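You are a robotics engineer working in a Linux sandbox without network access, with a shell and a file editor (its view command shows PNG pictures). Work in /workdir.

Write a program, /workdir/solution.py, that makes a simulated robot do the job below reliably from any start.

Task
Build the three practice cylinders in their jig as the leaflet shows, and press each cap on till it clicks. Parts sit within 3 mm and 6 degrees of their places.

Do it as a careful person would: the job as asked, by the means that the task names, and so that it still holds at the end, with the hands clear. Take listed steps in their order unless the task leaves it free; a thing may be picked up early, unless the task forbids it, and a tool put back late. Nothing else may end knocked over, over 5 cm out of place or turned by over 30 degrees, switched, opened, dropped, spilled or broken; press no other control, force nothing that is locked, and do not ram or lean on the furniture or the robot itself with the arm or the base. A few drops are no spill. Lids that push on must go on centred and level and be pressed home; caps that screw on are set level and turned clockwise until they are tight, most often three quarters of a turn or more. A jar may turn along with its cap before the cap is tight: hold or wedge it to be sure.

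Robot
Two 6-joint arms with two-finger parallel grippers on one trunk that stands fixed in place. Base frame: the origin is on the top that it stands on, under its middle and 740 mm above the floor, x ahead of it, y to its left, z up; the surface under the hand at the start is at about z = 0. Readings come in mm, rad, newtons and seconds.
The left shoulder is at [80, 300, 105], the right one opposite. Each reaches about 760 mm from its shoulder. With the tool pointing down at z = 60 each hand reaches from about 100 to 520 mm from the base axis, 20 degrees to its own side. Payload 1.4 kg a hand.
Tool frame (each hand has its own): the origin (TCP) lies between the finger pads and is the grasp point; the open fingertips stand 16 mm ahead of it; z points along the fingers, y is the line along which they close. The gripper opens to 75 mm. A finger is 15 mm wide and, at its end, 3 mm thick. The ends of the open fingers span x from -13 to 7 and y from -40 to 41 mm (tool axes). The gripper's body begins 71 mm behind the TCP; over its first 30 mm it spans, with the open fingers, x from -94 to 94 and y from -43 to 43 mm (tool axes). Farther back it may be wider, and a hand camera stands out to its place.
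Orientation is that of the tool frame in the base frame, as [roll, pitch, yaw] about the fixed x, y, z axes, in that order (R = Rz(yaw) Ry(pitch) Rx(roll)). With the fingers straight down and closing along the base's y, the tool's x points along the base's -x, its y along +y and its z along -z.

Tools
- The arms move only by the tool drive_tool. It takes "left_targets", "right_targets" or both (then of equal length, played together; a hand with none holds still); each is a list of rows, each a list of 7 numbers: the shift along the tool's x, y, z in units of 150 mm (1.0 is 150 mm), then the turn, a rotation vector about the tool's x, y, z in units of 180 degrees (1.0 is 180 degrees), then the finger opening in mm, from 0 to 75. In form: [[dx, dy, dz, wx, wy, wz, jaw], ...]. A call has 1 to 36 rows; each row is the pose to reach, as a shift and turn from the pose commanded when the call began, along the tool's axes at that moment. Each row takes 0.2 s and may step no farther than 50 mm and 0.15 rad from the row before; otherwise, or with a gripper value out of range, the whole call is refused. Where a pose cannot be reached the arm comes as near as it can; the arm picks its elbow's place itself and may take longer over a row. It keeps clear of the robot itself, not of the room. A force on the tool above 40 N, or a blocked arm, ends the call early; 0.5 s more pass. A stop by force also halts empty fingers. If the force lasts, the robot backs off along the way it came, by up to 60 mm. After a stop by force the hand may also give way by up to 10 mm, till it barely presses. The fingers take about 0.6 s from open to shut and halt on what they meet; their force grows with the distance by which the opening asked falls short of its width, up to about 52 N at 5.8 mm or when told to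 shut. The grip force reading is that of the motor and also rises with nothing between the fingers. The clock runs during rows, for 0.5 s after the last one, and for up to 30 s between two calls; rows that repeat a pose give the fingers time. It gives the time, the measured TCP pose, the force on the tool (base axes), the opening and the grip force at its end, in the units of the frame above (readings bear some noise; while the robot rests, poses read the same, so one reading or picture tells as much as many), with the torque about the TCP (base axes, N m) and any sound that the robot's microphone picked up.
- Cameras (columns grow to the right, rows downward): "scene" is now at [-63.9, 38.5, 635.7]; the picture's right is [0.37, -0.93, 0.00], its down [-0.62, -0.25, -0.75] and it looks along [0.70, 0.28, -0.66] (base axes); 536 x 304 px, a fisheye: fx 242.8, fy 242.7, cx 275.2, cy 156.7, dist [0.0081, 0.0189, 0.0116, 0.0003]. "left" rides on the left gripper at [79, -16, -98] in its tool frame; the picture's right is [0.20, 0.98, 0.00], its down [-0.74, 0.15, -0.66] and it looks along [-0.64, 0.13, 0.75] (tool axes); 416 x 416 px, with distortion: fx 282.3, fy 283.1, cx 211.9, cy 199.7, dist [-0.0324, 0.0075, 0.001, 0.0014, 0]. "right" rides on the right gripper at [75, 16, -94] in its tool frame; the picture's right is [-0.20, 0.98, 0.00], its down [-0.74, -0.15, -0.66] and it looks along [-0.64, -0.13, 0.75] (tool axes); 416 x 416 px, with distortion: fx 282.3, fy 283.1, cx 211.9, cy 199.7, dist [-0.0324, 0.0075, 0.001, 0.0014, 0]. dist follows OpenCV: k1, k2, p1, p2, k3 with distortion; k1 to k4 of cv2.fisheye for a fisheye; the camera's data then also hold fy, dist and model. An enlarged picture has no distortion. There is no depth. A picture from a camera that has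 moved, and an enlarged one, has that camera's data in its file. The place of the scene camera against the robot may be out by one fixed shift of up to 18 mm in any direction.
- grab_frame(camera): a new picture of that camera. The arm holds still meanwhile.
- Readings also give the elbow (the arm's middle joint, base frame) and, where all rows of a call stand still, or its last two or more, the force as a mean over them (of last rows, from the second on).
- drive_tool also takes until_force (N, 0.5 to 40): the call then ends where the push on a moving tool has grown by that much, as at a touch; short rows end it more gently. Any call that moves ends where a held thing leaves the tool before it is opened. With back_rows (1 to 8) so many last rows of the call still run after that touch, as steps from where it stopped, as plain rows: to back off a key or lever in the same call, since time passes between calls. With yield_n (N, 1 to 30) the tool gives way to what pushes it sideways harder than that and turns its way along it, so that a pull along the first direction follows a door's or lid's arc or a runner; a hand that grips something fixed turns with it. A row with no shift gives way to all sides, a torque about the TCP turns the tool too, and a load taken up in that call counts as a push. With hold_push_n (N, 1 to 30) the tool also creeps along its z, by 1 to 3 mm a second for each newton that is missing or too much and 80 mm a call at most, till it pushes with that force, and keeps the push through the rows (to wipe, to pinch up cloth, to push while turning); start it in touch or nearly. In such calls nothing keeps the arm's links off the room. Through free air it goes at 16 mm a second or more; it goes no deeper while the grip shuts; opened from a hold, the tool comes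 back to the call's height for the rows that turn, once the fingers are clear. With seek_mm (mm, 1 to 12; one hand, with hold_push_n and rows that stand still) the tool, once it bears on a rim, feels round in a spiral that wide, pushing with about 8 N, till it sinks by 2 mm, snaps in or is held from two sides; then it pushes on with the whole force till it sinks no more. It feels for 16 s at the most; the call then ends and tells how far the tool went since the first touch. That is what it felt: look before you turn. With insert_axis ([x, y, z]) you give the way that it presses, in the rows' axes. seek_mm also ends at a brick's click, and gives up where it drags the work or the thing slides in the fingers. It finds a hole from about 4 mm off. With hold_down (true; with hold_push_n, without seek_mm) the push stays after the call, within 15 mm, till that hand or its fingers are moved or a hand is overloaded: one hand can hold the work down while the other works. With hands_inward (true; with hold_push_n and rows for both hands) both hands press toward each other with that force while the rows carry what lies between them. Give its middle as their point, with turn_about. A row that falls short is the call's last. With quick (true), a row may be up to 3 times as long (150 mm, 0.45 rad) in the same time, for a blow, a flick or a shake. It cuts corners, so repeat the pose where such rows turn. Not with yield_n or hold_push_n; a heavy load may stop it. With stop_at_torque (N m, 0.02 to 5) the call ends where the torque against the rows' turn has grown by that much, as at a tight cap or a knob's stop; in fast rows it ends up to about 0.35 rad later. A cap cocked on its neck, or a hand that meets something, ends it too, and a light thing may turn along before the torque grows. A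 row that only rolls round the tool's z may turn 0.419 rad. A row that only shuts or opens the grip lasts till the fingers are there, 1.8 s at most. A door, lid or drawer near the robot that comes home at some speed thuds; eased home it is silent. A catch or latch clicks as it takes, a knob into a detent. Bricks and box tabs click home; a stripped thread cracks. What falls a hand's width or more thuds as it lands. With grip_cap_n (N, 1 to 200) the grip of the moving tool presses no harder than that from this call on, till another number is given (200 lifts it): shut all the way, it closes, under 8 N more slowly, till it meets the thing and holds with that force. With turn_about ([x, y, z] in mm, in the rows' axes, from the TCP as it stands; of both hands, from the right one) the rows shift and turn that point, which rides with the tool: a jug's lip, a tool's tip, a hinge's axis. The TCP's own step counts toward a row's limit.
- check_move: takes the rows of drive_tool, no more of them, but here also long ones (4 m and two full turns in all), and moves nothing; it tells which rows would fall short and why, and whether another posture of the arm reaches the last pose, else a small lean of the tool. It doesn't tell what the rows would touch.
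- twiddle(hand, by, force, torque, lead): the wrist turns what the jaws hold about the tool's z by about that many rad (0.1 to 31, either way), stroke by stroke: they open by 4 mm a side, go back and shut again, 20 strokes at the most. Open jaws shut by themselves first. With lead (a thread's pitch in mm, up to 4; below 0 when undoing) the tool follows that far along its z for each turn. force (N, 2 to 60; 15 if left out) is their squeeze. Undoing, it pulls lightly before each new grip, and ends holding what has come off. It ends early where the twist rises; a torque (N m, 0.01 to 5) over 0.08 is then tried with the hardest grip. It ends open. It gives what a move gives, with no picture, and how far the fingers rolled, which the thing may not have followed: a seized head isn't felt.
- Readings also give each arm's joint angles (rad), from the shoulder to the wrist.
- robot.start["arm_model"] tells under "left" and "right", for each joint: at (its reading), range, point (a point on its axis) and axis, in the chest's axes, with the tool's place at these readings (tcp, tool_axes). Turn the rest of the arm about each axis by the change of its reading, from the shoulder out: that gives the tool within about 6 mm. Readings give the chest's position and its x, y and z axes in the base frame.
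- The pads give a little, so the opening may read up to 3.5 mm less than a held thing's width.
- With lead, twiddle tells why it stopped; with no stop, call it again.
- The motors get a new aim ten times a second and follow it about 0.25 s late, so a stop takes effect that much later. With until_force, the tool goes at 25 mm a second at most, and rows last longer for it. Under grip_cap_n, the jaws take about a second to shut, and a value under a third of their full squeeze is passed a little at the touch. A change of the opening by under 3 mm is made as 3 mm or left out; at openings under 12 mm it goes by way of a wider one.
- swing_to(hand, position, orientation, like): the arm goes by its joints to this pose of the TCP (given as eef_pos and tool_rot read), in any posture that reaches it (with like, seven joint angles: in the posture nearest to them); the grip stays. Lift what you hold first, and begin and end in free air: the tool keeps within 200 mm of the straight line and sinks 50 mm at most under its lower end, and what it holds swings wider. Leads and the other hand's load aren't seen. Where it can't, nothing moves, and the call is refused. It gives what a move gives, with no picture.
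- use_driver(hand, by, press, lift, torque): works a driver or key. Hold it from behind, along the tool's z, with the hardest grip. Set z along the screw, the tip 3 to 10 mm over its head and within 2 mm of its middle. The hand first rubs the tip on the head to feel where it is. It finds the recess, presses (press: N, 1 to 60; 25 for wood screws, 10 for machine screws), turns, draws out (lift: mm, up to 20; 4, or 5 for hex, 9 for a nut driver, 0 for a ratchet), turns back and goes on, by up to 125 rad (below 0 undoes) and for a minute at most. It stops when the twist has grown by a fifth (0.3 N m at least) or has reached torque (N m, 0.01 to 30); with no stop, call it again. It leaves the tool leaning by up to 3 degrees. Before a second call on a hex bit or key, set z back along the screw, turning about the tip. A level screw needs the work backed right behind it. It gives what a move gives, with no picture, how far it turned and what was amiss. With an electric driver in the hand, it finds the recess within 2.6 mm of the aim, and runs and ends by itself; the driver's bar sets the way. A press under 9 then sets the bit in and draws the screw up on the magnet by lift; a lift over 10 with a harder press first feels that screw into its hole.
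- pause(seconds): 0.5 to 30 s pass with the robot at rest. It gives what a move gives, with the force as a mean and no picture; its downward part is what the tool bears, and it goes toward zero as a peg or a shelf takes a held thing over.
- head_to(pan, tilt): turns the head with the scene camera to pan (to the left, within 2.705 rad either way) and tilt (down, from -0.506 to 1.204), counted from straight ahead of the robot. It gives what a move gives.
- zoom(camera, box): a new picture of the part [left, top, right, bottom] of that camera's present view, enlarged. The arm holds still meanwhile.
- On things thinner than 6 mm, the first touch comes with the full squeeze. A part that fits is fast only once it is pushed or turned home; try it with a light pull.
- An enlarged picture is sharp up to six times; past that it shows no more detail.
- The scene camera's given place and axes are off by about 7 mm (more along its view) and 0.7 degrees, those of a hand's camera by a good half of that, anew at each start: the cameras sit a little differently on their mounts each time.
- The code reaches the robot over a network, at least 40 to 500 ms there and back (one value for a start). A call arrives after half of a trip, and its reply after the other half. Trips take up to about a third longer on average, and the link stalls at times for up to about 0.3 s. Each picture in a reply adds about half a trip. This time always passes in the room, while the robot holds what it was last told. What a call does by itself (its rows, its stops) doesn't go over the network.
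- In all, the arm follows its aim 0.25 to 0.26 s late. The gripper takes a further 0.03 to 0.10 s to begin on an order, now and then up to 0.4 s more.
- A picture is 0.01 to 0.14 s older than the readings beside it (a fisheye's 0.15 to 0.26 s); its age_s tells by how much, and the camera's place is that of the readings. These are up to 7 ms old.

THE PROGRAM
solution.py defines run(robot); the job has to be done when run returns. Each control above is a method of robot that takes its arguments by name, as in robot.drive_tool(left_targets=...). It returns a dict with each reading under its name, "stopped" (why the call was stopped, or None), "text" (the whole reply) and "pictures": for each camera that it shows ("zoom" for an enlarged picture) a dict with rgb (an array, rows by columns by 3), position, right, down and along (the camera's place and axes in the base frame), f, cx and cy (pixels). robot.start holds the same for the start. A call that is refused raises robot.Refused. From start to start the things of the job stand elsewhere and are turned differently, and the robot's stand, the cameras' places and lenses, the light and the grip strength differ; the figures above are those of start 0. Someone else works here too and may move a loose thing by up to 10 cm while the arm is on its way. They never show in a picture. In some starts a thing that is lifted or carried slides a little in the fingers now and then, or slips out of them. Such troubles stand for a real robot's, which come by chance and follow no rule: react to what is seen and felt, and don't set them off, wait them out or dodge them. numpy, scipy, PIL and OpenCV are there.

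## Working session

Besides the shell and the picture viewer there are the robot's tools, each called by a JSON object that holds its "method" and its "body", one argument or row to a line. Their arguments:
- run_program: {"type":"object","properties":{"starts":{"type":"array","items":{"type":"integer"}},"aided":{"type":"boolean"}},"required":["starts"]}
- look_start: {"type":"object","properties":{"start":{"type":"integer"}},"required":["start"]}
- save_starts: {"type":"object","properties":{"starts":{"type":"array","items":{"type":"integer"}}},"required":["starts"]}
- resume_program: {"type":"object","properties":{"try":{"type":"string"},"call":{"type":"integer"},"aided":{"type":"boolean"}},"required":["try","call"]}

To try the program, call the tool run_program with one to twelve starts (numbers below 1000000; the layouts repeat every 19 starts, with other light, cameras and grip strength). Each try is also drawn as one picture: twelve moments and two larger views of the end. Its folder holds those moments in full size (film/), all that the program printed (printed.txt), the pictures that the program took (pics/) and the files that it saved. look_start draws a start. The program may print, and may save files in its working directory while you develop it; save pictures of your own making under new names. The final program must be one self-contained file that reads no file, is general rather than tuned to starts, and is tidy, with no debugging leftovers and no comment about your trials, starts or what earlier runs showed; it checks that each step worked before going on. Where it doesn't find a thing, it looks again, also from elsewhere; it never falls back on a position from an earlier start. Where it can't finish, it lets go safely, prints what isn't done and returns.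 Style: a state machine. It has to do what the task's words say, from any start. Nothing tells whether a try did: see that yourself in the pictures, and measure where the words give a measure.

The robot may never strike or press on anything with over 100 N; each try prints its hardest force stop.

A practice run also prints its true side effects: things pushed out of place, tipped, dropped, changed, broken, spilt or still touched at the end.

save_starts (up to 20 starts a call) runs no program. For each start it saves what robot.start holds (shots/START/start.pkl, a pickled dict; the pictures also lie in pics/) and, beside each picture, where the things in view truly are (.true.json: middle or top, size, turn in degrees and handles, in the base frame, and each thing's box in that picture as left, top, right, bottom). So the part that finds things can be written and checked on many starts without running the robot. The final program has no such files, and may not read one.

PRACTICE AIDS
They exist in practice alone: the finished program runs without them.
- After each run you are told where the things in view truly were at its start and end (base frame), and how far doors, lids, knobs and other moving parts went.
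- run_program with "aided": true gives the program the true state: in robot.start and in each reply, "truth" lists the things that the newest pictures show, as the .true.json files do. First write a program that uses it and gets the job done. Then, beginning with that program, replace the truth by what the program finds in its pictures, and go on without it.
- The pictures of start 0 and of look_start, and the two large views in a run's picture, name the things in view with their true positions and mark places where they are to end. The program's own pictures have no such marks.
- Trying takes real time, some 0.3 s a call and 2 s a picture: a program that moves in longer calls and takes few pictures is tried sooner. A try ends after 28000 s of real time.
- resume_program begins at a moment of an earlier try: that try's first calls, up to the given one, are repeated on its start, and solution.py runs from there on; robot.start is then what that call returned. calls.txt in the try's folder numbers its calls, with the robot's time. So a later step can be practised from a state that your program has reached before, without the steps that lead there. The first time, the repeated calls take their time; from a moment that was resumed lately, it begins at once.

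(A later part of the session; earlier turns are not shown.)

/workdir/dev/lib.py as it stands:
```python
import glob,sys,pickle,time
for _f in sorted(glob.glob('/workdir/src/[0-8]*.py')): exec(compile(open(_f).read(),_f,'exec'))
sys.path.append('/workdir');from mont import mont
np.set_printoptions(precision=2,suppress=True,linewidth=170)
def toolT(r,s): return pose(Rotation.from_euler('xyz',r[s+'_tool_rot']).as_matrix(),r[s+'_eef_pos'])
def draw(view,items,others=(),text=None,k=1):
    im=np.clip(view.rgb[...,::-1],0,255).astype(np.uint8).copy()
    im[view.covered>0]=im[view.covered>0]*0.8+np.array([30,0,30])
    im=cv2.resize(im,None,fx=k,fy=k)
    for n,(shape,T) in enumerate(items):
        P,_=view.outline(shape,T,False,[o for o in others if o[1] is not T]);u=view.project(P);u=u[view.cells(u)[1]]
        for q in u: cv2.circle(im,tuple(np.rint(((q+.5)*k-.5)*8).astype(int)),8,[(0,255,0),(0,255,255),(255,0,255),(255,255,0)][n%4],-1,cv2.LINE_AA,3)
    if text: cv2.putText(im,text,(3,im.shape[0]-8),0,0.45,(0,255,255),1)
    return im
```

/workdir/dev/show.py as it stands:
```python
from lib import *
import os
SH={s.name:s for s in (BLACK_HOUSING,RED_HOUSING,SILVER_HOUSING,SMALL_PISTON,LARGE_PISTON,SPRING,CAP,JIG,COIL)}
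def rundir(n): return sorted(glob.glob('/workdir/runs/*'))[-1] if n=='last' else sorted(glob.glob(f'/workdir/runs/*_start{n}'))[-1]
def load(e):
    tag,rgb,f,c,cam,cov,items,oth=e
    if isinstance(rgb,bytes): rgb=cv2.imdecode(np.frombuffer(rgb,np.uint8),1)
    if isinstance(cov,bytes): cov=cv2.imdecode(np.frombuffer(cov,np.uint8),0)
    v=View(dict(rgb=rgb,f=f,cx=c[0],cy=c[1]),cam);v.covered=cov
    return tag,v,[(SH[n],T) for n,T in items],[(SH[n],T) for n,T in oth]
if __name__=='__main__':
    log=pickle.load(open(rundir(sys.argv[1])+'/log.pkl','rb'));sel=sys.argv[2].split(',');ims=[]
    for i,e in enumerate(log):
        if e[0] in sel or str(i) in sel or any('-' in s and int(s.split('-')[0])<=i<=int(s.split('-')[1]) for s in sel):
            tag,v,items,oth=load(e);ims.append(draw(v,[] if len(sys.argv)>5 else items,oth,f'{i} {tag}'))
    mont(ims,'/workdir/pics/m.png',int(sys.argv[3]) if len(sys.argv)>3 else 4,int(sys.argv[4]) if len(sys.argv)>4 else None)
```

View /workdir/pics/m.png

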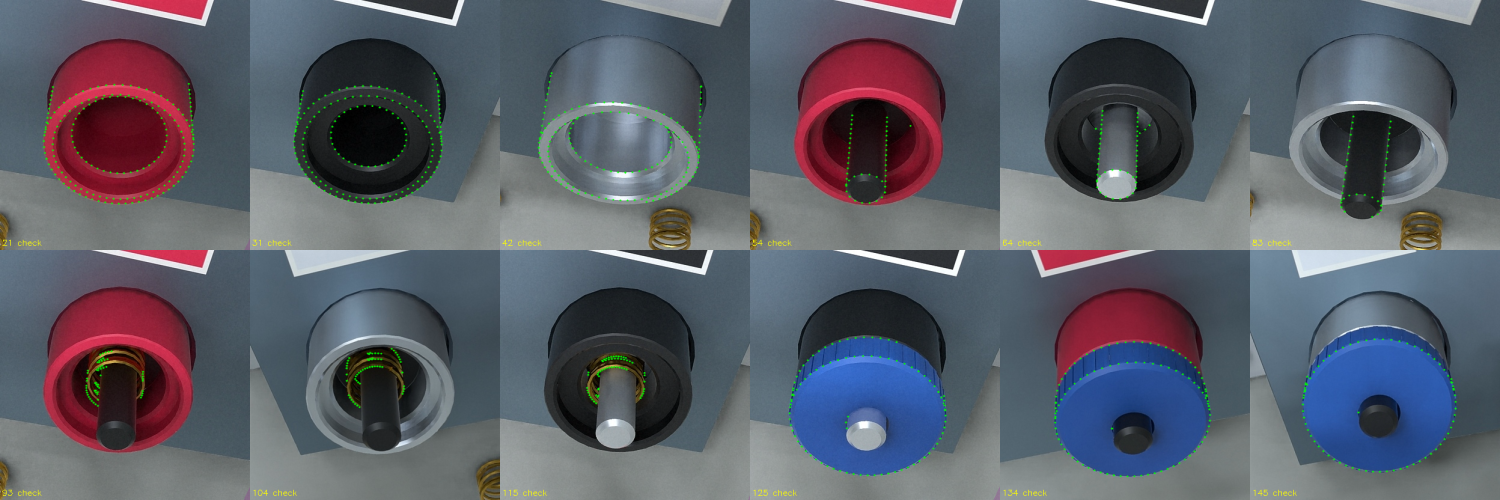

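{"method": "run_program", "body": {
  "starts": [49,50,53,54,56,57,58,59,65,62,66,67]
}}

```text
start 49: the program ran to its end; ended at 615 s after 400 calls; force stops 0; side effects: none; picture: runs/017_start49/film.png
truly, at the start (base frame, mm): cylinder housing middle [391.0, -95.0, 13.0], turned 11.0 degrees; small piston middle [449.0, 97.0, 19.0], turned -5.0 degrees; cylinder housing middle [377.0, 246.0, 13.0], turned 68.0 degrees; large piston middle [216.0, 63.0, 19.0], turned -138.0 degrees; cylinder housing middle [178.0, -110.0, 13.0], turned 49.0 degrees; large piston middle [352.0, 141.0, 19.0], turned -91.0 degrees; cylinder cap middle [232.0, -209.0, 7.0], turned 168.0 degrees; cylinder cap middle [437.0, -365.0, 7.0], turned -108.0 degrees; seal plate middle [280.0, -534.0, 12.0], turned -90.0 degrees; cylinder leaflet middle [608.0, -81.0, 133.0], turned -89.0 degrees; solenoid valve middle [370.0, -594.0, 26.0], turned -90.0 degrees; seal plate middle [280.0, -590.0, 12.0], turned -90.0 degrees; solenoid valve middle [370.0, -652.0, 26.0], turned -90.0 degrees; valve coil middle [450.0, -660.0, 14.0], turned -90.0 degrees; seal plate middle [280.0, -646.0, 12.0], turned -90.0 degrees; solenoid valve middle [370.0, -710.0, 26.0], turned -90.0 degrees
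truly, at the end (base frame, mm): cylinder housing middle [333.0, -70.0, 19.0], turned -5.0 degrees; cylinder housing middle [333.0, -140.0, 19.0], turned -65.0 degrees; cylinder housing middle [333.0, -210.0, 19.0], turned -11.0 degrees; large piston middle [332.0, -210.0, 28.0], turned 164.0 degrees; cylinder cap middle [333.0, -210.0, 34.0], turned 154.0 degrees; cylinder cap middle [333.0, -70.0, 34.0], turned -93.0 degrees; cylinder cap middle [333.0, -140.0, 34.0], turned 153.0 degrees; seal plate middle [280.0, -534.0, 12.0], turned -90.0 degrees; blanking block middle [370.0, -536.0, 14.0], turned -90.0 degrees; seal plate middle [280.0, -590.0, 12.0], turned -90.0 degrees; solenoid valve middle [370.0, -594.0, 26.0], turned -90.0 degrees; seal plate middle [280.0, -646.0, 12.0], turned -90.0 degrees; valve coil middle [450.0, -600.0, 14.0], turned -90.0 degrees; solenoid valve middle [370.0, -652.0, 26.0], turned -90.0 degrees
Done: silver housing of the silver cylinder
Done: black housing of the black cylinder
Trouble in 'grasp': the red housing does not show plainly
Done: red housing of the red cylinder
Done: large piston of the red cylinder
Done: small piston of the black cylinder
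Trouble in 'approach': the large piston is hemmed in
Done: large piston of the silver cylinder
Done: spring of the black cylinder
Done: spring of the red cylinder
Done: spring of the silver cylinder
Done: cap of the red cylinder
Done: cap of the black cylinder
Done: cap of the silver cylinder
cpu 125

start 50: the program ran to its end; ended at 484 s after 340 calls; force stops 0; side effects: none; picture: runs/017_start50/film.png
truly, at the start (base frame, mm): cylinder housing middle [216.0, 198.0, 13.0], turned 13.0 degrees; small piston middle [424.0, 170.0, 19.0], turned 164.0 degrees; cylinder housing middle [550.0, 353.0, 13.0], turned 94.0 degrees; large piston middle [360.0, 236.0, 19.0], turned 66.0 degrees; cylinder housing middle [225.0, 129.0, 13.0], turned 98.0 degrees; large piston middle [294.0, 397.0, 19.0], turned 87.0 degrees; cylinder cap middle [224.0, 35.0, 7.0], turned -11.0 degrees; cylinder cap middle [466.0, 117.0, 7.0], turned 176.0 degrees; cylinder cap middle [392.0, -64.0, 7.0], turned 123.0 degrees; blanking block middle [370.0, -336.0, 14.0], turned -90.0 degrees; solenoid valve middle [370.0, -394.0, 26.0], turned -90.0 degrees; valve coil middle [450.0, -400.0, 14.0], turned -90.0 degrees; seal plate middle [280.0, -334.0, 12.0], turned -90.0 degrees; seal plate middle [280.0, -390.0, 12.0], turned -90.0 degrees; solenoid valve middle [370.0, -452.0, 26.0], turned -90.0 degrees; valve coil middle [450.0, -460.0, 14.0], turned -90.0 degrees
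truly, at the end (base frame, mm): cylinder housing middle [333.0, 130.0, 19.0], turned 29.0 degrees; small piston middle [332.0, 130.0, 28.0], turned 166.0 degrees; cylinder housing middle [333.0, 61.0, 19.0], turned 93.0 degrees; large piston middle [333.0, 61.0, 28.0], turned 81.0 degrees; cylinder housing middle [333.0, -10.0, 19.0], turned 147.0 degrees; cylinder cap middle [333.0, 130.0, 34.0], turned 48.0 degrees; cylinder cap middle [333.0, 61.0, 34.0], turned -169.0 degrees; cylinder cap middle [333.0, -10.0, 34.0], turned 108.0 degrees; seal plate middle [280.0, -390.0, 12.0], turned -90.0 degrees; seal plate middle [280.0, -334.0, 12.0], turned -90.0 degrees; seal plate middle [280.0, -446.0, 12.0], turned -90.0 degrees; solenoid valve middle [370.0, -394.0, 26.0], turned -90.0 degrees; blanking block middle [370.0, -336.0, 14.0], turned -90.0 degrees; solenoid valve middle [370.0, -452.0, 26.0], turned -90.0 degrees; seal plate middle [280.0, -502.0, 12.0], turned -90.0 degrees; solenoid valve middle [370.0, -510.0, 26.0], turned -90.0 degrees
Done: silver housing of the silver cylinder
Done: black housing of the black cylinder
Done: red housing of the red cylinder
Done: small piston of the black cylinder
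Done: large piston of the red cylinder
Done: large piston of the silver cylinder
Done: spring of the black cylinder
Done: spring of the silver cylinder
Done: spring of the red cylinder
Done: cap of the black cylinder
Done: cap of the silver cylinder
Done: cap of the red cylinder
cpu 92

start 53: the program ran to its end; ended at 547 s after 369 calls; force stops 0; side effects: none; picture: runs/017_start53/film.png
truly, at the start (base frame, mm): cylinder housing middle [379.0, 230.0, 13.0], turned 176.0 degrees; small piston middle [322.0, 260.0, 19.0], turned 133.0 degrees; piston spring middle [581.0, -144.0, 6.0], turned 105.0 degrees; cylinder housing middle [448.0, 202.0, 13.0], turned -13.0 degrees; large piston middle [437.0, 322.0, 19.0], turned -126.0 degrees; piston spring middle [478.0, -101.0, 6.0], turned -97.0 degrees; cylinder housing middle [158.0, -51.0, 13.0], turned 97.0 degrees; large piston middle [491.0, 315.0, 19.0], turned -131.0 degrees; piston spring middle [364.0, -282.0, 6.0], turned -121.0 degrees; cylinder cap middle [351.0, -183.0, 7.0], turned 56.0 degrees; cylinder cap middle [439.0, 25.0, 7.0], turned 31.0 degrees; cylinder cap middle [424.0, -128.0, 7.0], turned -52.0 degrees; blanking block middle [370.0, -336.0, 14.0], turned -90.0 degrees; solenoid valve middle [370.0, -394.0, 26.0], turned -90.0 degrees; valve coil middle [450.0, -400.0, 14.0], turned -90.0 degrees; seal plate middle [280.0, -334.0, 12.0], turned -90.0 degrees
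truly, at the end (base frame, mm): cylinder housing middle [333.0, 130.0, 19.0], turned -169.0 degrees; small piston middle [333.0, 130.0, 28.0], turned 149.0 degrees; cylinder housing middle [333.0, 60.0, 19.0], turned 3.0 degrees; large piston middle [333.0, 60.0, 28.0], turned -124.0 degrees; cylinder housing middle [332.0, -10.0, 19.0], turned 172.0 degrees; large piston middle [332.0, -10.0, 28.0], turned -130.0 degrees; cylinder cap middle [332.0, -10.0, 34.0], turned 41.0 degrees; cylinder cap middle [333.0, 130.0, 34.0], turned 60.0 degrees; cylinder cap middle [333.0, 60.0, 34.0], turned -81.0 degrees; seal plate middle [280.0, -334.0, 12.0], turned -90.0 degrees; seal plate middle [280.0, -390.0, 12.0], turned -90.0 degrees; seal plate middle [280.0, -446.0, 12.0], turned -90.0 degrees; blanking block middle [370.0, -336.0, 14.0], turned -90.0 degrees; solenoid valve middle [370.0, -394.0, 26.0], turned -90.0 degrees; solenoid valve middle [370.0, -452.0, 26.0], turned -90.0 degrees; seal plate middle [280.0, -502.0, 12.0], turned -90.0 degrees
Done: red housing of the red cylinder
Done: silver housing of the silver cylinder
Done: black housing of the black cylinder
Done: large piston of the red cylinder
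Done: small piston of the black cylinder
Done: large piston of the silver cylinder
Done: spring of the silver cylinder
Done: spring of the red cylinder
Done: spring of the black cylinder
Done: cap of the red cylinder
Done: cap of the silver cylinder
Done: cap of the black cylinder
cpu 99

start 54: the program ran to its end; ended at 686 s after 546 calls; force stops 1, the hardest at 41 N; side effects: none; picture: runs/017_start54/film.png
truly, at the start (base frame, mm): cylinder housing middle [392.0, 330.0, 13.0], turned -159.0 degrees; small piston middle [426.0, 217.0, 19.0], turned 176.0 degrees; cylinder housing middle [246.0, 222.0, 13.0], turned 174.0 degrees; cylinder housing middle [147.0, 84.0, 13.0], turned -42.0 degrees; large piston middle [473.0, 344.0, 19.0], turned 78.0 degrees; cylinder cap middle [436.0, -181.0, 7.0], turned 179.0 degrees; cylinder cap middle [255.0, -7.0, 7.0], turned -165.0 degrees; cylinder cap middle [385.0, 168.0, 7.0], turned -11.0 degrees; blanking block middle [370.0, -286.0, 14.0], turned -90.0 degrees; solenoid valve middle [370.0, -344.0, 26.0], turned -90.0 degrees; valve coil middle [450.0, -350.0, 14.0], turned -90.0 degrees; solenoid valve middle [370.0, -402.0, 26.0], turned -90.0 degrees; seal plate middle [280.0, -284.0, 12.0], turned -90.0 degrees; valve coil middle [450.0, -410.0, 14.0], turned -90.0 degrees; seal plate middle [280.0, -340.0, 12.0], turned -90.0 degrees; seal plate middle [280.0, -396.0, 12.0], turned -90.0 degrees
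truly, at the end (base frame, mm): cylinder housing middle [333.0, 180.0, 19.0], turned -160.0 degrees; small piston middle [333.0, 181.0, 28.0], turned -168.0 degrees; cylinder housing middle [333.0, 110.0, 19.0], turned 179.0 degrees; cylinder housing middle [401.0, 16.0, 13.0], turned -109.0 degrees; large piston middle [333.0, 110.0, 28.0], turned 106.0 degrees; cylinder cap middle [401.0, 16.0, 28.0], turned 175.0 degrees; cylinder cap middle [333.0, 180.0, 34.0], turned -151.0 degrees; cylinder cap middle [382.0, 167.0, 10.0], turned -13.0 degrees; seal plate middle [280.0, -396.0, 12.0], turned -90.0 degrees; seal plate middle [280.0, -340.0, 12.0], turned -90.0 degrees; solenoid valve middle [370.0, -344.0, 26.0], turned -90.0 degrees; seal plate middle [280.0, -452.0, 12.0], turned -90.0 degrees; solenoid valve middle [370.0, -402.0, 26.0], turned -90.0 degrees; seal plate middle [280.0, -284.0, 12.0], turned -90.0 degrees; blanking block middle [370.0, -286.0, 14.0], turned -90.0 degrees; solenoid valve middle [370.0, -460.0, 26.0], turned -90.0 degrees
Done: silver housing of the silver cylinder
Done: black housing of the black cylinder
Trouble in 'approach': the red housing is not where it was
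Done: red housing of the red cylinder
Done: small piston of the black cylinder
Done: large piston of the red cylinder
Done: large piston of the silver cylinder
Done: spring of the black cylinder
Done: spring of the silver cylinder
Done: spring of the red cylinder
Trouble in 'press': the cap does not click
Done: cap of the silver cylinder
Trouble in 'press': the cap does not click
Done: cap of the black cylinder
Trouble in 'align': the left arm stopped: stopped in row 5 (left hand): the force on the tool passed its limit at 41 N (the readings are from after the stop); the commanded pose is now the measured one
Trouble in 'grasp': the cap does not show plainly
Trouble in 'grasp': the cap does not show plainly
Trouble in 'grasp': the cap does not show plainly
Trouble in 'grasp': the cap does not show plainly
Not done: cap of the red cylinder
cpu 161

start 56: the program ran to its end; ended at 486 s after 367 calls; force stops 0; side effects: none; picture: runs/017_start56/film.png
truly, at the start (base frame, mm): cylinder housing middle [502.0, 115.0, 13.0], turned 67.0 degrees; small piston middle [444.0, 192.0, 19.0], turned -160.0 degrees; piston spring middle [402.0, -163.0, 6.0], turned 97.0 degrees; cylinder housing middle [299.0, 192.0, 13.0], turned 167.0 degrees; large piston middle [359.0, 267.0, 19.0], turned -2.0 degrees; cylinder housing middle [258.0, 257.0, 13.0], turned 70.0 degrees; large piston middle [398.0, 346.0, 19.0], turned 151.0 degrees; cylinder cap middle [525.0, -275.0, 7.0], turned 73.0 degrees; cylinder cap middle [283.0, -206.0, 7.0], turned -23.0 degrees; cylinder cap middle [441.0, -79.0, 7.0], turned -175.0 degrees; blanking block middle [370.0, -336.0, 14.0], turned -90.0 degrees; solenoid valve middle [370.0, -394.0, 26.0], turned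 -90.0 degrees; valve coil middle [450.0, -400.0, 14.0], turned -90.0 degrees; seal plate middle [280.0, -334.0, 12.0], turned -90.0 degrees; seal plate middle [280.0, -390.0, 12.0], turned -90.0 degrees; solenoid valve middle [370.0, -452.0, 26.0], turned -90.0 degrees
truly, at the end (base frame, mm): cylinder housing middle [333.0, 130.0, 19.0], turned 69.0 degrees; small piston middle [333.0, 130.0, 28.0], turned -159.0 degrees; cylinder housing middle [333.0, 60.0, 19.0], turned -131.0 degrees; large piston middle [332.0, -10.0, 28.0], turned -6.0 degrees; cylinder housing middle [333.0, -10.0, 19.0], turned 39.0 degrees; large piston middle [333.0, 60.0, 28.0], turned 151.0 degrees; cylinder cap middle [333.0, 130.0, 34.0], turned 119.0 degrees; cylinder cap middle [333.0, -10.0, 34.0], turned -38.0 degrees; cylinder cap middle [333.0, 60.0, 34.0], turned 154.0 degrees; seal plate middle [280.0, -390.0, 12.0], turned -90.0 degrees; seal plate middle [280.0, -334.0, 12.0], turned -90.0 degrees; seal plate middle [280.0, -446.0, 12.0], turned -90.0 degrees; solenoid valve middle [370.0, -394.0, 26.0], turned -90.0 degrees; blanking block middle [370.0, -336.0, 14.0], turned -90.0 degrees; solenoid valve middle [370.0, -452.0, 26.0], turned -90.0 degrees; seal plate middle [280.0, -502.0, 12.0], turned -90.0 degrees
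Done: silver housing of the silver cylinder
Done: red housing of the red cylinder
Done: black housing of the black cylinder
Trouble in 'approach': the small piston is not where it was
Done: large piston of the red cylinder
Done: large piston of the silver cylinder
Done: small piston of the black cylinder
Done: spring of the silver cylinder
Done: spring of the red cylinder
Done: spring of the black cylinder
Done: cap of the silver cylinder
Done: cap of the red cylinder
Done: cap of the black cylinder
cpu 93

start 57: the program ran to its end; ended at 465 s after 353 calls; force stops 0; side effects: none; picture: runs/017_start57/film.png
truly, at the start (base frame, mm): cylinder housing middle [447.0, -104.0, 13.0], turned -80.0 degrees; small piston middle [137.0, 186.0, 19.0], turned 127.0 degrees; cylinder housing middle [318.0, 222.0, 13.0], turned -179.0 degrees; large piston middle [394.0, -183.0, 19.0], turned 141.0 degrees; piston spring middle [409.0, -232.0, 6.0], turned 2.0 degrees; cylinder housing middle [388.0, 175.0, 13.0], turned 95.0 degrees; large piston middle [214.0, 80.0, 19.0], turned 48.0 degrees; piston spring middle [473.0, -208.0, 6.0], turned -165.0 degrees; cylinder cap middle [253.0, -201.0, 7.0], turned -119.0 degrees; cylinder cap middle [156.0, -89.0, 7.0], turned 166.0 degrees; cylinder cap middle [240.0, -119.0, 7.0], turned -33.0 degrees; blanking block middle [370.0, -436.0, 14.0], turned -90.0 degrees; solenoid valve middle [370.0, -494.0, 26.0], turned -90.0 degrees; valve coil middle [450.0, -500.0, 14.0], turned -90.0 degrees; cylinder leaflet middle [657.0, 62.0, 133.0], turned -93.0 degrees; seal plate middle [280.0, -602.0, 12.0], turned -90.0 degrees
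truly, at the end (base frame, mm): cylinder housing middle [333.0, 30.0, 19.0], turned -111.0 degrees; cylinder housing middle [333.0, -40.0, 19.0], turned -163.0 degrees; large piston middle [333.0, -111.0, 28.0], turned 127.0 degrees; cylinder housing middle [333.0, -110.0, 19.0], turned 95.0 degrees; cylinder cap middle [333.0, -110.0, 34.0], turned -149.0 degrees; cylinder cap middle [333.0, -40.0, 34.0], turned -119.0 degrees; cylinder cap middle [333.0, 30.0, 34.0], turned -77.0 degrees; seal plate middle [280.0, -434.0, 12.0], turned -90.0 degrees; blanking block middle [370.0, -436.0, 14.0], turned -90.0 degrees; seal plate middle [280.0, -490.0, 12.0], turned -90.0 degrees; solenoid valve middle [370.0, -494.0, 26.0], turned -90.0 degrees; seal plate middle [280.0, -546.0, 12.0], turned -90.0 degrees; solenoid valve middle [370.0, -552.0, 26.0], turned -90.0 degrees; valve coil middle [450.0, -500.0, 14.0], turned -90.0 degrees; seal plate middle [280.0, -602.0, 12.0], turned -90.0 degrees; solenoid valve middle [370.0, -610.0, 26.0], turned -90.0 degrees
Done: red housing of the red cylinder
Done: black housing of the black cylinder
Done: silver housing of the silver cylinder
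Done: large piston of the silver cylinder
Done: large piston of the red cylinder
Done: small piston of the black cylinder
Done: spring of the black cylinder
Done: spring of the silver cylinder
Done: spring of the red cylinder
Done: cap of the red cylinder
Done: cap of the black cylinder
Done: cap of the silver cylinder
cpu 86

start 58: the program ran to its end; ended at 516 s after 425 calls; force stops 0; side effects: none; picture: runs/017_start58/film.png
truly, at the start (base frame, mm): cylinder housing middle [324.0, 235.0, 13.0], turned 109.0 degrees; small piston middle [286.0, 181.0, 19.0], turned 173.0 degrees; cylinder housing middle [404.0, 159.0, 13.0], turned -86.0 degrees; large piston middle [427.0, 96.0, 19.0], turned 112.0 degrees; cylinder housing middle [255.0, 108.0, 13.0], turned 20.0 degrees; large piston middle [151.0, 245.0, 19.0], turned -79.0 degrees; piston spring middle [316.0, -321.0, 6.0], turned 153.0 degrees; cylinder cap middle [265.0, -201.0, 7.0], turned 88.0 degrees; cylinder cap middle [262.0, -59.0, 7.0], turned -50.0 degrees; cylinder cap middle [433.0, -202.0, 7.0], turned -129.0 degrees; blanking block middle [370.0, -436.0, 14.0], turned -90.0 degrees; solenoid valve middle [370.0, -494.0, 26.0], turned -90.0 degrees; valve coil middle [450.0, -500.0, 14.0], turned -90.0 degrees; seal plate middle [280.0, -546.0, 12.0], turned -90.0 degrees; seal plate middle [280.0, -602.0, 12.0], turned -90.0 degrees; cylinder leaflet middle [638.0, -9.0, 133.0], turned -91.0 degrees
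truly, at the end (base frame, mm): cylinder housing middle [333.0, 30.0, 19.0], turned 123.0 degrees; cylinder housing middle [333.0, -40.0, 19.0], turned -41.0 degrees; large piston middle [333.0, -111.0, 28.0], turned 112.0 degrees; cylinder housing middle [333.0, -111.0, 19.0], turned -39.0 degrees; cylinder cap middle [333.0, 30.0, 34.0], turned 74.0 degrees; cylinder cap middle [333.0, -111.0, 34.0], turned -48.0 degrees; cylinder cap middle [333.0, -40.0, 34.0], turned -144.0 degrees; seal plate middle [280.0, -434.0, 12.0], turned -90.0 degrees; blanking block middle [370.0, -436.0, 14.0], turned -90.0 degrees; seal plate middle [280.0, -490.0, 12.0], turned -90.0 degrees; solenoid valve middle [370.0, -494.0, 26.0], turned -90.0 degrees; seal plate middle [280.0, -546.0, 12.0], turned -90.0 degrees; solenoid valve middle [370.0, -552.0, 26.0], turned -90.0 degrees; valve coil middle [450.0, -500.0, 14.0], turned -90.0 degrees; seal plate middle [280.0, -602.0, 12.0], turned -90.0 degrees; valve coil middle [450.0, -560.0, 14.0], turned -90.0 degrees
Done: black housing of the black cylinder
Done: red housing of the red cylinder
Done: silver housing of the silver cylinder
Done: small piston of the black cylinder
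Done: large piston of the silver cylinder
Done: large piston of the red cylinder
Done: spring of the red cylinder
Done: spring of the black cylinder
Done: spring of the silver cylinder
Done: cap of the red cylinder
Trouble in 'press': the cap does not click
Done: cap of the black cylinder
Done: cap of the silver cylinder
cpu 115

start 59: the program ran to its end; ended at 385 s after 334 calls; force stops 0; side effects: none; picture: runs/017_start59/film.png
truly, at the start (base frame, mm): cylinder housing middle [468.0, 105.0, 13.0], turned -28.0 degrees; small piston middle [347.0, 136.0, 19.0], turned 104.0 degrees; piston spring middle [497.0, -332.0, 6.0], turned -37.0 degrees; cylinder housing middle [152.0, 10.0, 13.0], turned 58.0 degrees; large piston middle [430.0, -34.0, 19.0], turned -15.0 degrees; cylinder housing middle [149.0, -183.0, 13.0], turned 123.0 degrees; large piston middle [480.0, 4.0, 19.0], turned 49.0 degrees; piston spring middle [405.0, -242.0, 6.0], turned -27.0 degrees; cylinder cap middle [478.0, -181.0, 7.0], turned -86.0 degrees; cylinder cap middle [265.0, -137.0, 7.0], turned 126.0 degrees; cylinder cap middle [225.0, -343.0, 7.0], turned 36.0 degrees; cylinder leaflet middle [661.0, -264.0, 133.0], turned -90.0 degrees; seal plate middle [280.0, -534.0, 12.0], turned -90.0 degrees; seal plate middle [280.0, -590.0, 12.0], turned -90.0 degrees; solenoid valve middle [370.0, -652.0, 26.0], turned -90.0 degrees; seal plate middle [280.0, -646.0, 12.0], turned -90.0 degrees
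truly, at the end (base frame, mm): cylinder housing middle [333.0, -70.0, 19.0], turned -13.0 degrees; cylinder housing middle [333.0, -140.0, 19.0], turned -15.0 degrees; large piston middle [332.0, -140.0, 28.0], turned -43.0 degrees; cylinder housing middle [333.0, -210.0, 19.0], turned 109.0 degrees; cylinder cap middle [333.0, -70.0, 34.0], turned -85.0 degrees; cylinder cap middle [333.0, -140.0, 34.0], turned 126.0 degrees; cylinder cap middle [333.0, -210.0, 34.0], turned 80.0 degrees; seal plate middle [280.0, -534.0, 12.0], turned -90.0 degrees; blanking block middle [370.0, -536.0, 14.0], turned -90.0 degrees; seal plate middle [280.0, -590.0, 12.0], turned -90.0 degrees; solenoid valve middle [370.0, -594.0, 26.0], turned -90.0 degrees; seal plate middle [280.0, -646.0, 12.0], turned -90.0 degrees; valve coil middle [450.0, -600.0, 14.0], turned -90.0 degrees; solenoid valve middle [370.0, -652.0, 26.0], turned -90.0 degrees
Done: red housing of the red cylinder
Done: black housing of the black cylinder
Done: silver housing of the silver cylinder
Done: large piston of the red cylinder
Done: small piston of the black cylinder
Done: large piston of the silver cylinder
Done: spring of the red cylinder
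Done: spring of the silver cylinder
Done: spring of the black cylinder
Done: cap of the silver cylinder
Done: cap of the black cylinder
Done: cap of the red cylinder
cpu 83

start 65: the program ran to its end; ended at 547 s after 369 calls; force stops 0; side effects: none; picture: runs/017_start65/film.png
truly, at the start (base frame, mm): cylinder housing middle [119.0, -33.0, 13.0], turned 63.0 degrees; cylinder housing middle [609.0, 164.0, 13.0], turned -111.0 degrees; large piston middle [391.0, -10.0, 19.0], turned -88.0 degrees; cylinder housing middle [336.0, 151.0, 13.0], turned 5.0 degrees; large piston middle [104.0, 70.0, 19.0], turned -95.0 degrees; piston spring middle [404.0, -278.0, 6.0], turned -25.0 degrees; cylinder cap middle [134.0, -160.0, 7.0], turned -98.0 degrees; cylinder cap middle [356.0, -372.0, 7.0], turned -48.0 degrees; cylinder cap middle [497.0, -229.0, 7.0], turned -108.0 degrees; blanking block middle [370.0, -436.0, 14.0], turned -90.0 degrees; solenoid valve middle [370.0, -494.0, 26.0], turned -90.0 degrees; valve coil middle [450.0, -500.0, 14.0], turned -90.0 degrees; cylinder leaflet middle [644.0, -171.0, 133.0], turned -88.0 degrees; seal plate middle [280.0, -546.0, 12.0], turned -90.0 degrees; solenoid valve middle [370.0, -610.0, 26.0], turned -90.0 degrees; seal plate middle [280.0, -602.0, 12.0], turned -90.0 degrees
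truly, at the end (base frame, mm): cylinder housing middle [333.0, 30.0, 19.0], turned 19.0 degrees; small piston middle [334.0, 30.0, 28.0], turned -161.0 degrees; cylinder housing middle [333.0, -39.0, 19.0], turned 128.0 degrees; cylinder housing middle [333.0, -111.0, 19.0], turned 35.0 degrees; cylinder cap middle [333.0, -111.0, 34.0], turned -129.0 degrees; cylinder cap middle [333.0, -39.0, 34.0], turned -18.0 degrees; cylinder cap middle [333.0, 30.0, 34.0], turned -105.0 degrees; seal plate middle [280.0, -434.0, 12.0], turned -90.0 degrees; blanking block middle [370.0, -436.0, 14.0], turned -90.0 degrees; seal plate middle [280.0, -490.0, 12.0], turned -90.0 degrees; solenoid valve middle [370.0, -494.0, 26.0], turned -90.0 degrees; seal plate middle [280.0, -546.0, 12.0], turned -90.0 degrees; solenoid valve middle [370.0, -552.0, 26.0], turned -90.0 degrees; valve coil middle [450.0, -500.0, 14.0], turned -90.0 degrees; seal plate middle [280.0, -602.0, 12.0], turned -90.0 degrees; solenoid valve middle [370.0, -610.0, 26.0], turned -90.0 degrees
Done: black housing of the black cylinder
Done: silver housing of the silver cylinder
Done: red housing of the red cylinder
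Done: large piston of the red cylinder
Done: large piston of the silver cylinder
Done: small piston of the black cylinder
Done: spring of the silver cylinder
Done: spring of the black cylinder
Done: spring of the red cylinder
Done: cap of the red cylinder
Done: cap of the silver cylinder
Done: cap of the black cylinder
cpu 93

start 62: the program ran to its end; ended at 485 s after 376 calls; force stops 0; side effects: none; picture: runs/017_start62/film.png
truly, at the start (base frame, mm): cylinder housing middle [403.0, -36.0, 13.0], turned 117.0 degrees; small piston middle [402.0, 251.0, 19.0], turned 92.0 degrees; cylinder housing middle [252.0, 120.0, 13.0], turned -21.0 degrees; large piston middle [156.0, 211.0, 19.0], turned 126.0 degrees; cylinder housing middle [417.0, 130.0, 13.0], turned -90.0 degrees; large piston middle [172.0, 31.0, 19.0], turned 155.0 degrees; cylinder cap middle [289.0, -289.0, 7.0], turned -26.0 degrees; cylinder cap middle [483.0, -94.0, 7.0], turned -83.0 degrees; cylinder cap middle [94.0, -123.0, 7.0], turned -97.0 degrees; blanking block middle [370.0, -436.0, 14.0], turned -90.0 degrees; solenoid valve middle [370.0, -494.0, 26.0], turned -90.0 degrees; valve coil middle [450.0, -500.0, 14.0], turned -90.0 degrees; seal plate middle [280.0, -602.0, 12.0], turned -90.0 degrees; cylinder leaflet middle [644.0, -35.0, 133.0], turned -85.0 degrees
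truly, at the end (base frame, mm): cylinder housing middle [334.0, 30.0, 19.0], turned 87.0 degrees; small piston middle [333.0, 30.0, 28.0], turned 107.0 degrees; cylinder housing middle [333.0, -40.0, 19.0], turned 73.0 degrees; cylinder housing middle [333.0, -110.0, 19.0], turned -90.0 degrees; cylinder cap middle [333.0, -110.0, 34.0], turned -26.0 degrees; cylinder cap middle [334.0, 30.0, 34.0], turned -82.0 degrees; cylinder cap middle [333.0, -40.0, 34.0], turned -141.0 degrees; seal plate middle [280.0, -434.0, 12.0], turned -90.0 degrees; blanking block middle [370.0, -436.0, 14.0], turned -90.0 degrees; seal plate middle [280.0, -490.0, 12.0], turned -90.0 degrees; solenoid valve middle [370.0, -494.0, 26.0], turned -90.0 degrees; seal plate middle [280.0, -546.0, 12.0], turned -90.0 degrees; solenoid valve middle [370.0, -552.0, 26.0], turned -90.0 degrees; valve coil middle [450.0, -500.0, 14.0], turned -90.0 degrees; seal plate middle [280.0, -602.0, 12.0], turned -90.0 degrees; solenoid valve middle [370.0, -610.0, 26.0], turned -90.0 degrees
Trouble in 'approach': the red housing is not where it was
Done: black housing of the black cylinder
Done: red housing of the red cylinder
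Done: silver housing of the silver cylinder
Done: large piston of the silver cylinder
Done: small piston of the black cylinder
Done: large piston of the red cylinder
Done: spring of the red cylinder
Done: spring of the silver cylinder
Done: spring of the black cylinder
Done: cap of the silver cylinder
Done: cap of the red cylinder
Done: cap of the black cylinder
cpu 99

start 66: the program ran to its end; ended at 750 s after 599 calls; force stops 0; side effects: none; picture: runs/017_start66/film.png
truly, at the start (base frame, mm): cylinder housing middle [381.0, 190.0, 13.0], turned -94.0 degrees; small piston middle [383.0, 19.0, 19.0], turned -123.0 degrees; cylinder housing middle [277.0, 263.0, 13.0], turned -58.0 degrees; large piston middle [431.0, 280.0, 19.0], turned -75.0 degrees; cylinder housing middle [389.0, 124.0, 13.0], turned -40.0 degrees; large piston middle [445.0, 409.0, 19.0], turned 3.0 degrees; cylinder cap middle [183.0, -138.0, 7.0], turned -41.0 degrees; cylinder cap middle [179.0, 24.0, 7.0], turned 91.0 degrees; cylinder cap middle [359.0, -66.0, 7.0], turned 67.0 degrees; valve coil middle [400.0, -350.0, 14.0], turned -90.0 degrees; blanking block middle [320.0, -286.0, 14.0], turned -90.0 degrees; solenoid valve middle [320.0, -344.0, 26.0], turned -90.0 degrees; valve coil middle [400.0, -410.0, 14.0], turned -90.0 degrees; solenoid valve middle [320.0, -402.0, 26.0], turned -90.0 degrees; seal plate middle [230.0, -284.0, 12.0], turned -90.0 degrees; valve coil middle [400.0, -470.0, 14.0], turned -90.0 degrees
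truly, at the end (base frame, mm): cylinder housing middle [283.0, 180.0, 19.0], turned -124.0 degrees; cylinder housing middle [204.0, -18.0, 20.0], turned 129.0 degrees; large piston middle [187.0, -23.0, 12.0], turned 72.0 degrees; cylinder housing middle [282.0, 40.0, 19.0], turned -10.0 degrees; large piston middle [282.0, 40.0, 28.0], turned -13.0 degrees; cylinder cap middle [144.0, -140.0, 7.0], turned -37.0 degrees; cylinder cap middle [283.0, 180.0, 34.0], turned 166.0 degrees; cylinder cap middle [282.0, 40.0, 34.0], turned 21.0 degrees; solenoid valve middle [320.0, -344.0, 26.0], turned -90.0 degrees; solenoid valve middle [320.0, -402.0, 26.0], turned -90.0 degrees; seal plate middle [230.0, -396.0, 12.0], turned -90.0 degrees; seal plate middle [230.0, -340.0, 12.0], turned -90.0 degrees; seal plate middle [230.0, -452.0, 12.0], turned -90.0 degrees; solenoid valve middle [320.0, -460.0, 26.0], turned -90.0 degrees; blanking block middle [320.0, -286.0, 14.0], turned -90.0 degrees; seal plate middle [230.0, -284.0, 12.0], turned -90.0 degrees
Done: black housing of the black cylinder
Done: silver housing of the silver cylinder
Done: red housing of the red cylinder
Done: large piston of the silver cylinder
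Done: large piston of the red cylinder
Done: small piston of the black cylinder
Done: spring of the silver cylinder
Done: spring of the black cylinder
Done: spring of the red cylinder
Done: cap of the black cylinder
Done: cap of the silver cylinder
Trouble in 'press': the cap does not click
Trouble in 'press': the cap does not click
Trouble in 'press': the cap does not click
Trouble in 'press': the cap does not click
Trouble in 'press': the cap does not click
Trouble in 'press': the cap does not click
Not done: cap of the red cylinder
cpu 145

start 67: the program ran to its end; ended at 511 s after 372 calls; force stops 0; side effects: none; picture: runs/017_start67/film.png
truly, at the start (base frame, mm): cylinder housing middle [253.0, 3.0, 13.0], turned 66.0 degrees; small piston middle [418.0, 246.0, 19.0], turned 143.0 degrees; cylinder housing middle [96.0, 131.0, 13.0], turned 58.0 degrees; large piston middle [259.0, 130.0, 19.0], turned -48.0 degrees; cylinder housing middle [362.0, 161.0, 13.0], turned 137.0 degrees; large piston middle [409.0, -133.0, 19.0], turned 65.0 degrees; cylinder cap middle [479.0, -352.0, 7.0], turned -31.0 degrees; cylinder cap middle [191.0, -246.0, 7.0], turned -159.0 degrees; cylinder cap middle [451.0, -226.0, 7.0], turned 13.0 degrees; blanking block middle [370.0, -486.0, 14.0], turned -90.0 degrees; cylinder leaflet middle [649.0, -151.0, 133.0], turned -93.0 degrees; seal plate middle [280.0, -540.0, 12.0], turned -90.0 degrees; solenoid valve middle [370.0, -602.0, 26.0], turned -90.0 degrees; seal plate middle [280.0, -596.0, 12.0], turned -90.0 degrees; solenoid valve middle [370.0, -660.0, 26.0], turned -90.0 degrees; seal plate middle [280.0, -652.0, 12.0], turned -90.0 degrees
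truly, at the end (base frame, mm): cylinder housing middle [333.0, -21.0, 19.0], turned 37.0 degrees; small piston middle [333.0, -21.0, 28.0], turned 159.0 degrees; cylinder housing middle [333.0, -90.0, 19.0], turned -45.0 degrees; cylinder housing middle [333.0, -160.0, 19.0], turned 91.0 degrees; large piston middle [334.0, -160.0, 28.0], turned 35.0 degrees; cylinder cap middle [333.0, -160.0, 34.0], turned -31.0 degrees; cylinder cap middle [333.0, -90.0, 34.0], turned -143.0 degrees; cylinder cap middle [333.0, -21.0, 34.0], turned -2.0 degrees; seal plate middle [280.0, -484.0, 12.0], turned -90.0 degrees; blanking block middle [370.0, -486.0, 14.0], turned -90.0 degrees; seal plate middle [280.0, -540.0, 12.0], turned -90.0 degrees; solenoid valve middle [370.0, -544.0, 26.0], turned -90.0 degrees; seal plate middle [280.0, -596.0, 12.0], turned -90.0 degrees; solenoid valve middle [370.0, -602.0, 26.0], turned -90.0 degrees; valve coil middle [450.0, -550.0, 14.0], turned -90.0 degrees; seal plate middle [280.0, -652.0, 12.0], turned -90.0 degrees
Done: red housing of the red cylinder
Done: black housing of the black cylinder
Trouble in 'approach': the silver housing is not where it was
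Done: silver housing of the silver cylinder
Done: small piston of the black cylinder
Done: large piston of the silver cylinder
Done: large piston of the red cylinder
Done: spring of the silver cylinder
Done: spring of the red cylinder
Done: spring of the black cylinder
Done: cap of the black cylinder
Done: cap of the red cylinder
Done: cap of the silver cylinder
cpu 101
```

```bash
cd /workdir; for s in 54 58 66; do echo == $s; f=runs/017_start$s/notes.txt; n=$(grep -n '!! press' $f | head -1 | cut -d: -f1); sed -n "$((n-20)),$((n+2))p" $f | grep -v ' fit #' | cut -c1-230; done
```

```text
== 54
[372]   foot [-1.7 -1.2 49.5] tilt [0.5 0.3] F [3.  4.5 0.6] steady True off [ 6.  -8.4 -0.2]
[374]    mv hover/move 4 err [-0.5 -0.2  0.3] F [3.8 4.5 1. ] w 37.90  
[374]   foot [ 0.1 -0.7 51.5] tilt [-0.1  0.3] F [3.8 4.5 1. ] steady True off [ 5.6 -8.  -0.5]
[374] INSERT
[378]    mv insert/lower 13 err [0.5 1.3 2.1] F [0.1 1.3 1.3] w 37.90  
[378]   foot [ 1.5  0.5 29.9] tilt [0.2 0.1] F [0.1 1.3 1.3] steady True off [ 4.5 -7.4 -0.7]
[378] PRESS
[379]    mv press 3 err [-0.3 -0.6  2. ] F [0.9 1.8 5.9] w 37.90  
[380]    mv press 3 err [ 0.1 -0.2  2.5] F [ 2.3  3.5 10.5] w 37.90  
[382]    mv press 3 err [ 0.5 -0.3  1.8] F [-3.3 -2.2 11.5] w 37.90  
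[383]    mv press 3 err [ 0.1 -0.2  2.6] F [-0.1  2.1 17.8] w 37.90  
[384]    mv press 3 err [-0.8  0.3  2.2] F [ 0.7  0.3 22.1] w 37.90  
[385]    mv press 3 err [-0.1 -0.5  1.9] F [-2.4 -1.9 24.5] w 37.90  
[386]    mv press 3 err [-0.6 -1.1  1.8] F [-0.8 -1.1 27.6] w 37.90  
[388]    mv press 3 err [ 0.  -0.3  0.5] F [-0.2 -0.4 28. ] w 37.90  
[388] !! press Trouble('the cap does not click')
[388] RECOVER
[389]    mv recover/move 5 err [  2.5   2.5 -16.4] F [-3.5 -4.9 -0.6] w 37.90  
== 58
[403]   foot [ 1.   1.3 52.9] tilt [-0.4 -0.2] F [3.2 1.2 0.9] steady True off [ 0.9 23.8  5.4]
[405]    mv hover/move 4 err [ 0.2 -0.3  0.9] F [0.6 1.2 0.5] w 37.60  
[405]   foot [ 0.1 -0.1 52.1] tilt [-0.1  0. ] F [0.6 1.2 0.5] steady True off [ 1.  23.5  5.2]
[405] INSERT
[408]    mv insert/lower 13 err [-0.2  0.4  0.5] F [0.6 0.4 3.6] w 37.60  
[408]   foot [ 0.5 -0.3 28.4] tilt [-0.1 -0.2] F [0.6 0.4 3.6] steady True off [ 0.4 24.3  4.8]
[408] PRESS
[410]    mv press 3 err [ 0.2 -0.3  2.1] F [1.  0.3 9.8] w 37.60  
[411]    mv press 3 err [-0.8  0.6  2.7] F [ 2.6  1.8 12.2] w 37.60  
[412]    mv press 3 err [-0.4 -0.4  2.1] F [ 2.   1.6 16.6] w 37.60  
[414]    mv press 3 err [0.1 0.2 2.7] F [ 0.2  0.6 19.2] w 37.60  
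[415]    mv press 3 err [ 0.  -0.8  1.6] F [-0.5 -0.4 23.9] w 37.60  
[416]    mv press 3 err [-1.5 -0.4  1.5] F [-0.8  0.3 26. ] w 37.60  
[417]    mv press 3 err [-0.2 -0.2  1. ] F [-0.6 -0.5 28.7] w 37.60  
[418]    mv press 3 err [ 0.  -0.4  0.5] F [-0.9 -0.3 28.7] w 37.60  
[418] !! press Trouble('the cap does not click')
[418] RECOVER
[420]    mv recover/move 5 err [  1.7   2.2 -15.8] F [-1.  -2.8 -1.5] w 37.60  
== 66
[406]   foot [-0.2  2.8 52.5] tilt [0.4 0.1] F [-0.6  0.2  1. ] steady True off [-9.4 -2.5 -2.4]
[408]    mv hover/move 4 err [ 0.1 -0.5  1. ] F [ 0.6 -0.4  1.8] w 38.50  
[408]   foot [-0.  -0.4 52.1] tilt [-0.1 -0.2] F [ 0.6 -0.4  1.8] steady True off [-9.3 -2.5 -2.5]
[408] INSERT
[412]    mv insert/lower 13 err [-0.2 -0.  -0.9] F [ 0.2 -0.3  1.2] w 38.50  
[412]   foot [-0.5 -0.4 26.5] tilt [ 0.2 -0.1] F [ 0.2 -0.3  1.2] steady True off [-9.1 -2.4 -2.4]
[412] PRESS
[413]    mv press 3 err [-0.5  0.   0.4] F [ 0.2 -0.1  1. ] w 38.50  
[414]    mv press 3 err [ 0.3 -0.9  0.7] F [-0.1  0.   0.4] w 38.50  
[415]    mv press 3 err [-0.1  0.3  0.1] F [ 0.1 -0.4  2. ] w 38.50  
[416]    mv press 3 err [0.9 0.  0.2] F [0.3 0.4 0.6] w 38.50  
[418]    mv press 3 err [-0.9  0.5 -0.5] F [0.4 0.2 1.5] w 38.50  
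[419]    mv press 3 err [ 0.3 -0.7  0.3] F [0.3 1.4 0.2] w 38.50  
[420]    mv press 3 err [0.2 0.5 1.1] F [ 0.6 -0.3  8.9] w 38.50  
[421]    mv press 3 err [-0.4 -0.1  2.5] F [-0.2  0.4 15.3] w 38.50  
[421] !! press Trouble('the cap does not click')
[421] RECOVER
[423]    mv recover/move 6 err [ 1.4 -0.2 -5.1] F [-0.4  0.3 -1.5] w 38.50  
```

```bash
cd /workdir; f=runs/017_start66/notes.txt; grep -n "=====\|locate check\|heard\|!!" $f | cut -c1-200 | head -50; cd dev; python3 show.py 66 check 6 250
```

```text
10:[31] ===== black housing of the black cylinder [391.2 196.8] left [ 10.  -15.1  -0.1] 0.00 cost 3.77 spot None
66:[65]  locate check #22 black housing sup 0.94 cl 0.82 178 d [0.4 0.  0.3] tilt [-0.1  0.2] black
68:[65] ===== silver housing of the silver cylinder [398.4 130.3] left [ 10.  -30.1  -0.1] 0.00 cost 3.77 spot None
108:[91]  locate check #32 silver housing sup 0.94 cl 0.81 185 d [ 0.7 -0.1  0.4] tilt [-0.3 -0.5] silver
110:[91] ===== red housing of the red cylinder [288.4 270.5] left [10.  29.9 -0.1] 0.00 cost 3.97 spot None
150:[117]  locate check #42 red housing sup 0.95 cl 0.84 184 d [ 0.2 -0.1  0.6] tilt [0.2 0. ] red
152:[117] ===== large piston of the silver cylinder [453.7 414.4] left [10.  14.9 -0.1] 0.00 cost 0.01 spot None
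196:[147]  locate check #53 large piston sup 0.93 cl 0.66 56 d [-0.9 -0.6  1.8] tilt [-0.3 -0.1] black
198:[147] ===== large piston of the red cylinder [439.8 285.4] left [10.  -0.1 -0.1] 0.00 cost 0.02 spot None
238:[176]  locate check #63 large piston sup 0.96 cl 0.61 49 d [ 0.7 -0.5 -0. ] tilt [ 0.4 -0.2] red
240:[176] ===== small piston of the black cylinder [391.6  25.8] left [ 10.  -45.1  -0.1] 0.00 cost 0.02 spot None
280:[203]  locate check #73 small piston sup 0.98 cl 0.85 51 d [-0.7 -0.8  2.3] tilt [-0.3  0.2] black
282:[203] ===== spring of the silver cylinder [ 312.6 -147.9] right [10.  29.9 -0.1] 0.00 cost 0.01 spot None
325:[238]  locate check #84 spring sup 0.88 cl 0.57 68 d [ 1.5  0.1 -0.4] tilt [ 2.2 -0.1] brass
327:[238] ===== spring of the black cylinder [245.4 -47.8] left [ 10.  -60.1  -0.1] 0.00 cost 0.02 spot None
364:[273]  locate check #93 spring sup 0.94 cl 0.77 36 d [ 0.6  0.2 -0. ] tilt [-4.7 -0.6] brass
366:[273] ===== spring of the red cylinder [133.9 200.7] left [  0.  -15.1  -0.1] 0.00 cost 0.45 spot None
406:[303]  locate check #103 spring sup 0.07 cl 0.07 30 d [-0.2 -3.  -3.2] tilt [-2.7 -0.9] red
408:[303] ===== cap of the black cylinder [189.   31.3] left [ 10.  -60.1  -0.1] 0.00 cost 0.02 spot None
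441:[332]    mv press 3 err [-0.4 -0.2  2. ] F [ 0.9  1.6 21.7] w 37.80  ['heard: snap']
449:[336]  locate check #112 cap sup 0.99 cl 0.59 75 d [ 0.9 -0.1  0.3] tilt [0.  0.1] blue
451:[336] ===== cap of the silver cylinder [367.4 -59.3] right [10.  44.9 -0.1] 0.00 cost 0.02 spot None
506:[376]    mv press 3 err [0.5 0.1 1.8] F [-2.1 -1.5 14.7] w 38.20  ['heard: snap']
514:[380]  locate check #126 cap sup 1.00 cl 0.54 82 d [0.7 0.4 0.3] tilt [-0.1 -0.2] blue
516:[380] ===== cap of the red cylinder [ 191.9 -130.5] left [ 15.  -75.1  -0.1] 0.00 cost 0.18 spot None
560:[421] !! press Trouble('the cap does not click')
574:[439] ===== cap of the red cylinder [ 184.1 -130.9] left [ 15.  -75.1  -0.1] 0.00 cost 0.18 spot None
617:[483] !! press Trouble('the cap does not click')
631:[501] ===== cap of the red cylinder [ 179.5 -130.4] left [ 15.  -75.1  -0.1] 0.00 cost 0.18 spot None
674:[547] !! press Trouble('the cap does not click')
687:[563] ===== cap of the red cylinder [ 174.  -130.4] left [ 10.  -75.1  -0.1] 0.00 cost 0.16 spot None
730:[610] !! press Trouble('the cap does not click')
743:[627] ===== cap of the red cylinder [ 165.9 -131. ] left [ 10.  -75.1  -0.1] 0.00 cost 0.01 spot None
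798:[672] !! press Trouble('the cap does not click')
812:[690] ===== cap of the red cylinder [ 158.9 -133.8] left [ 15.  -75.1  -0.1] 0.00 cost 0.18 spot None
855:[731] !! press Trouble('the cap does not click')
```

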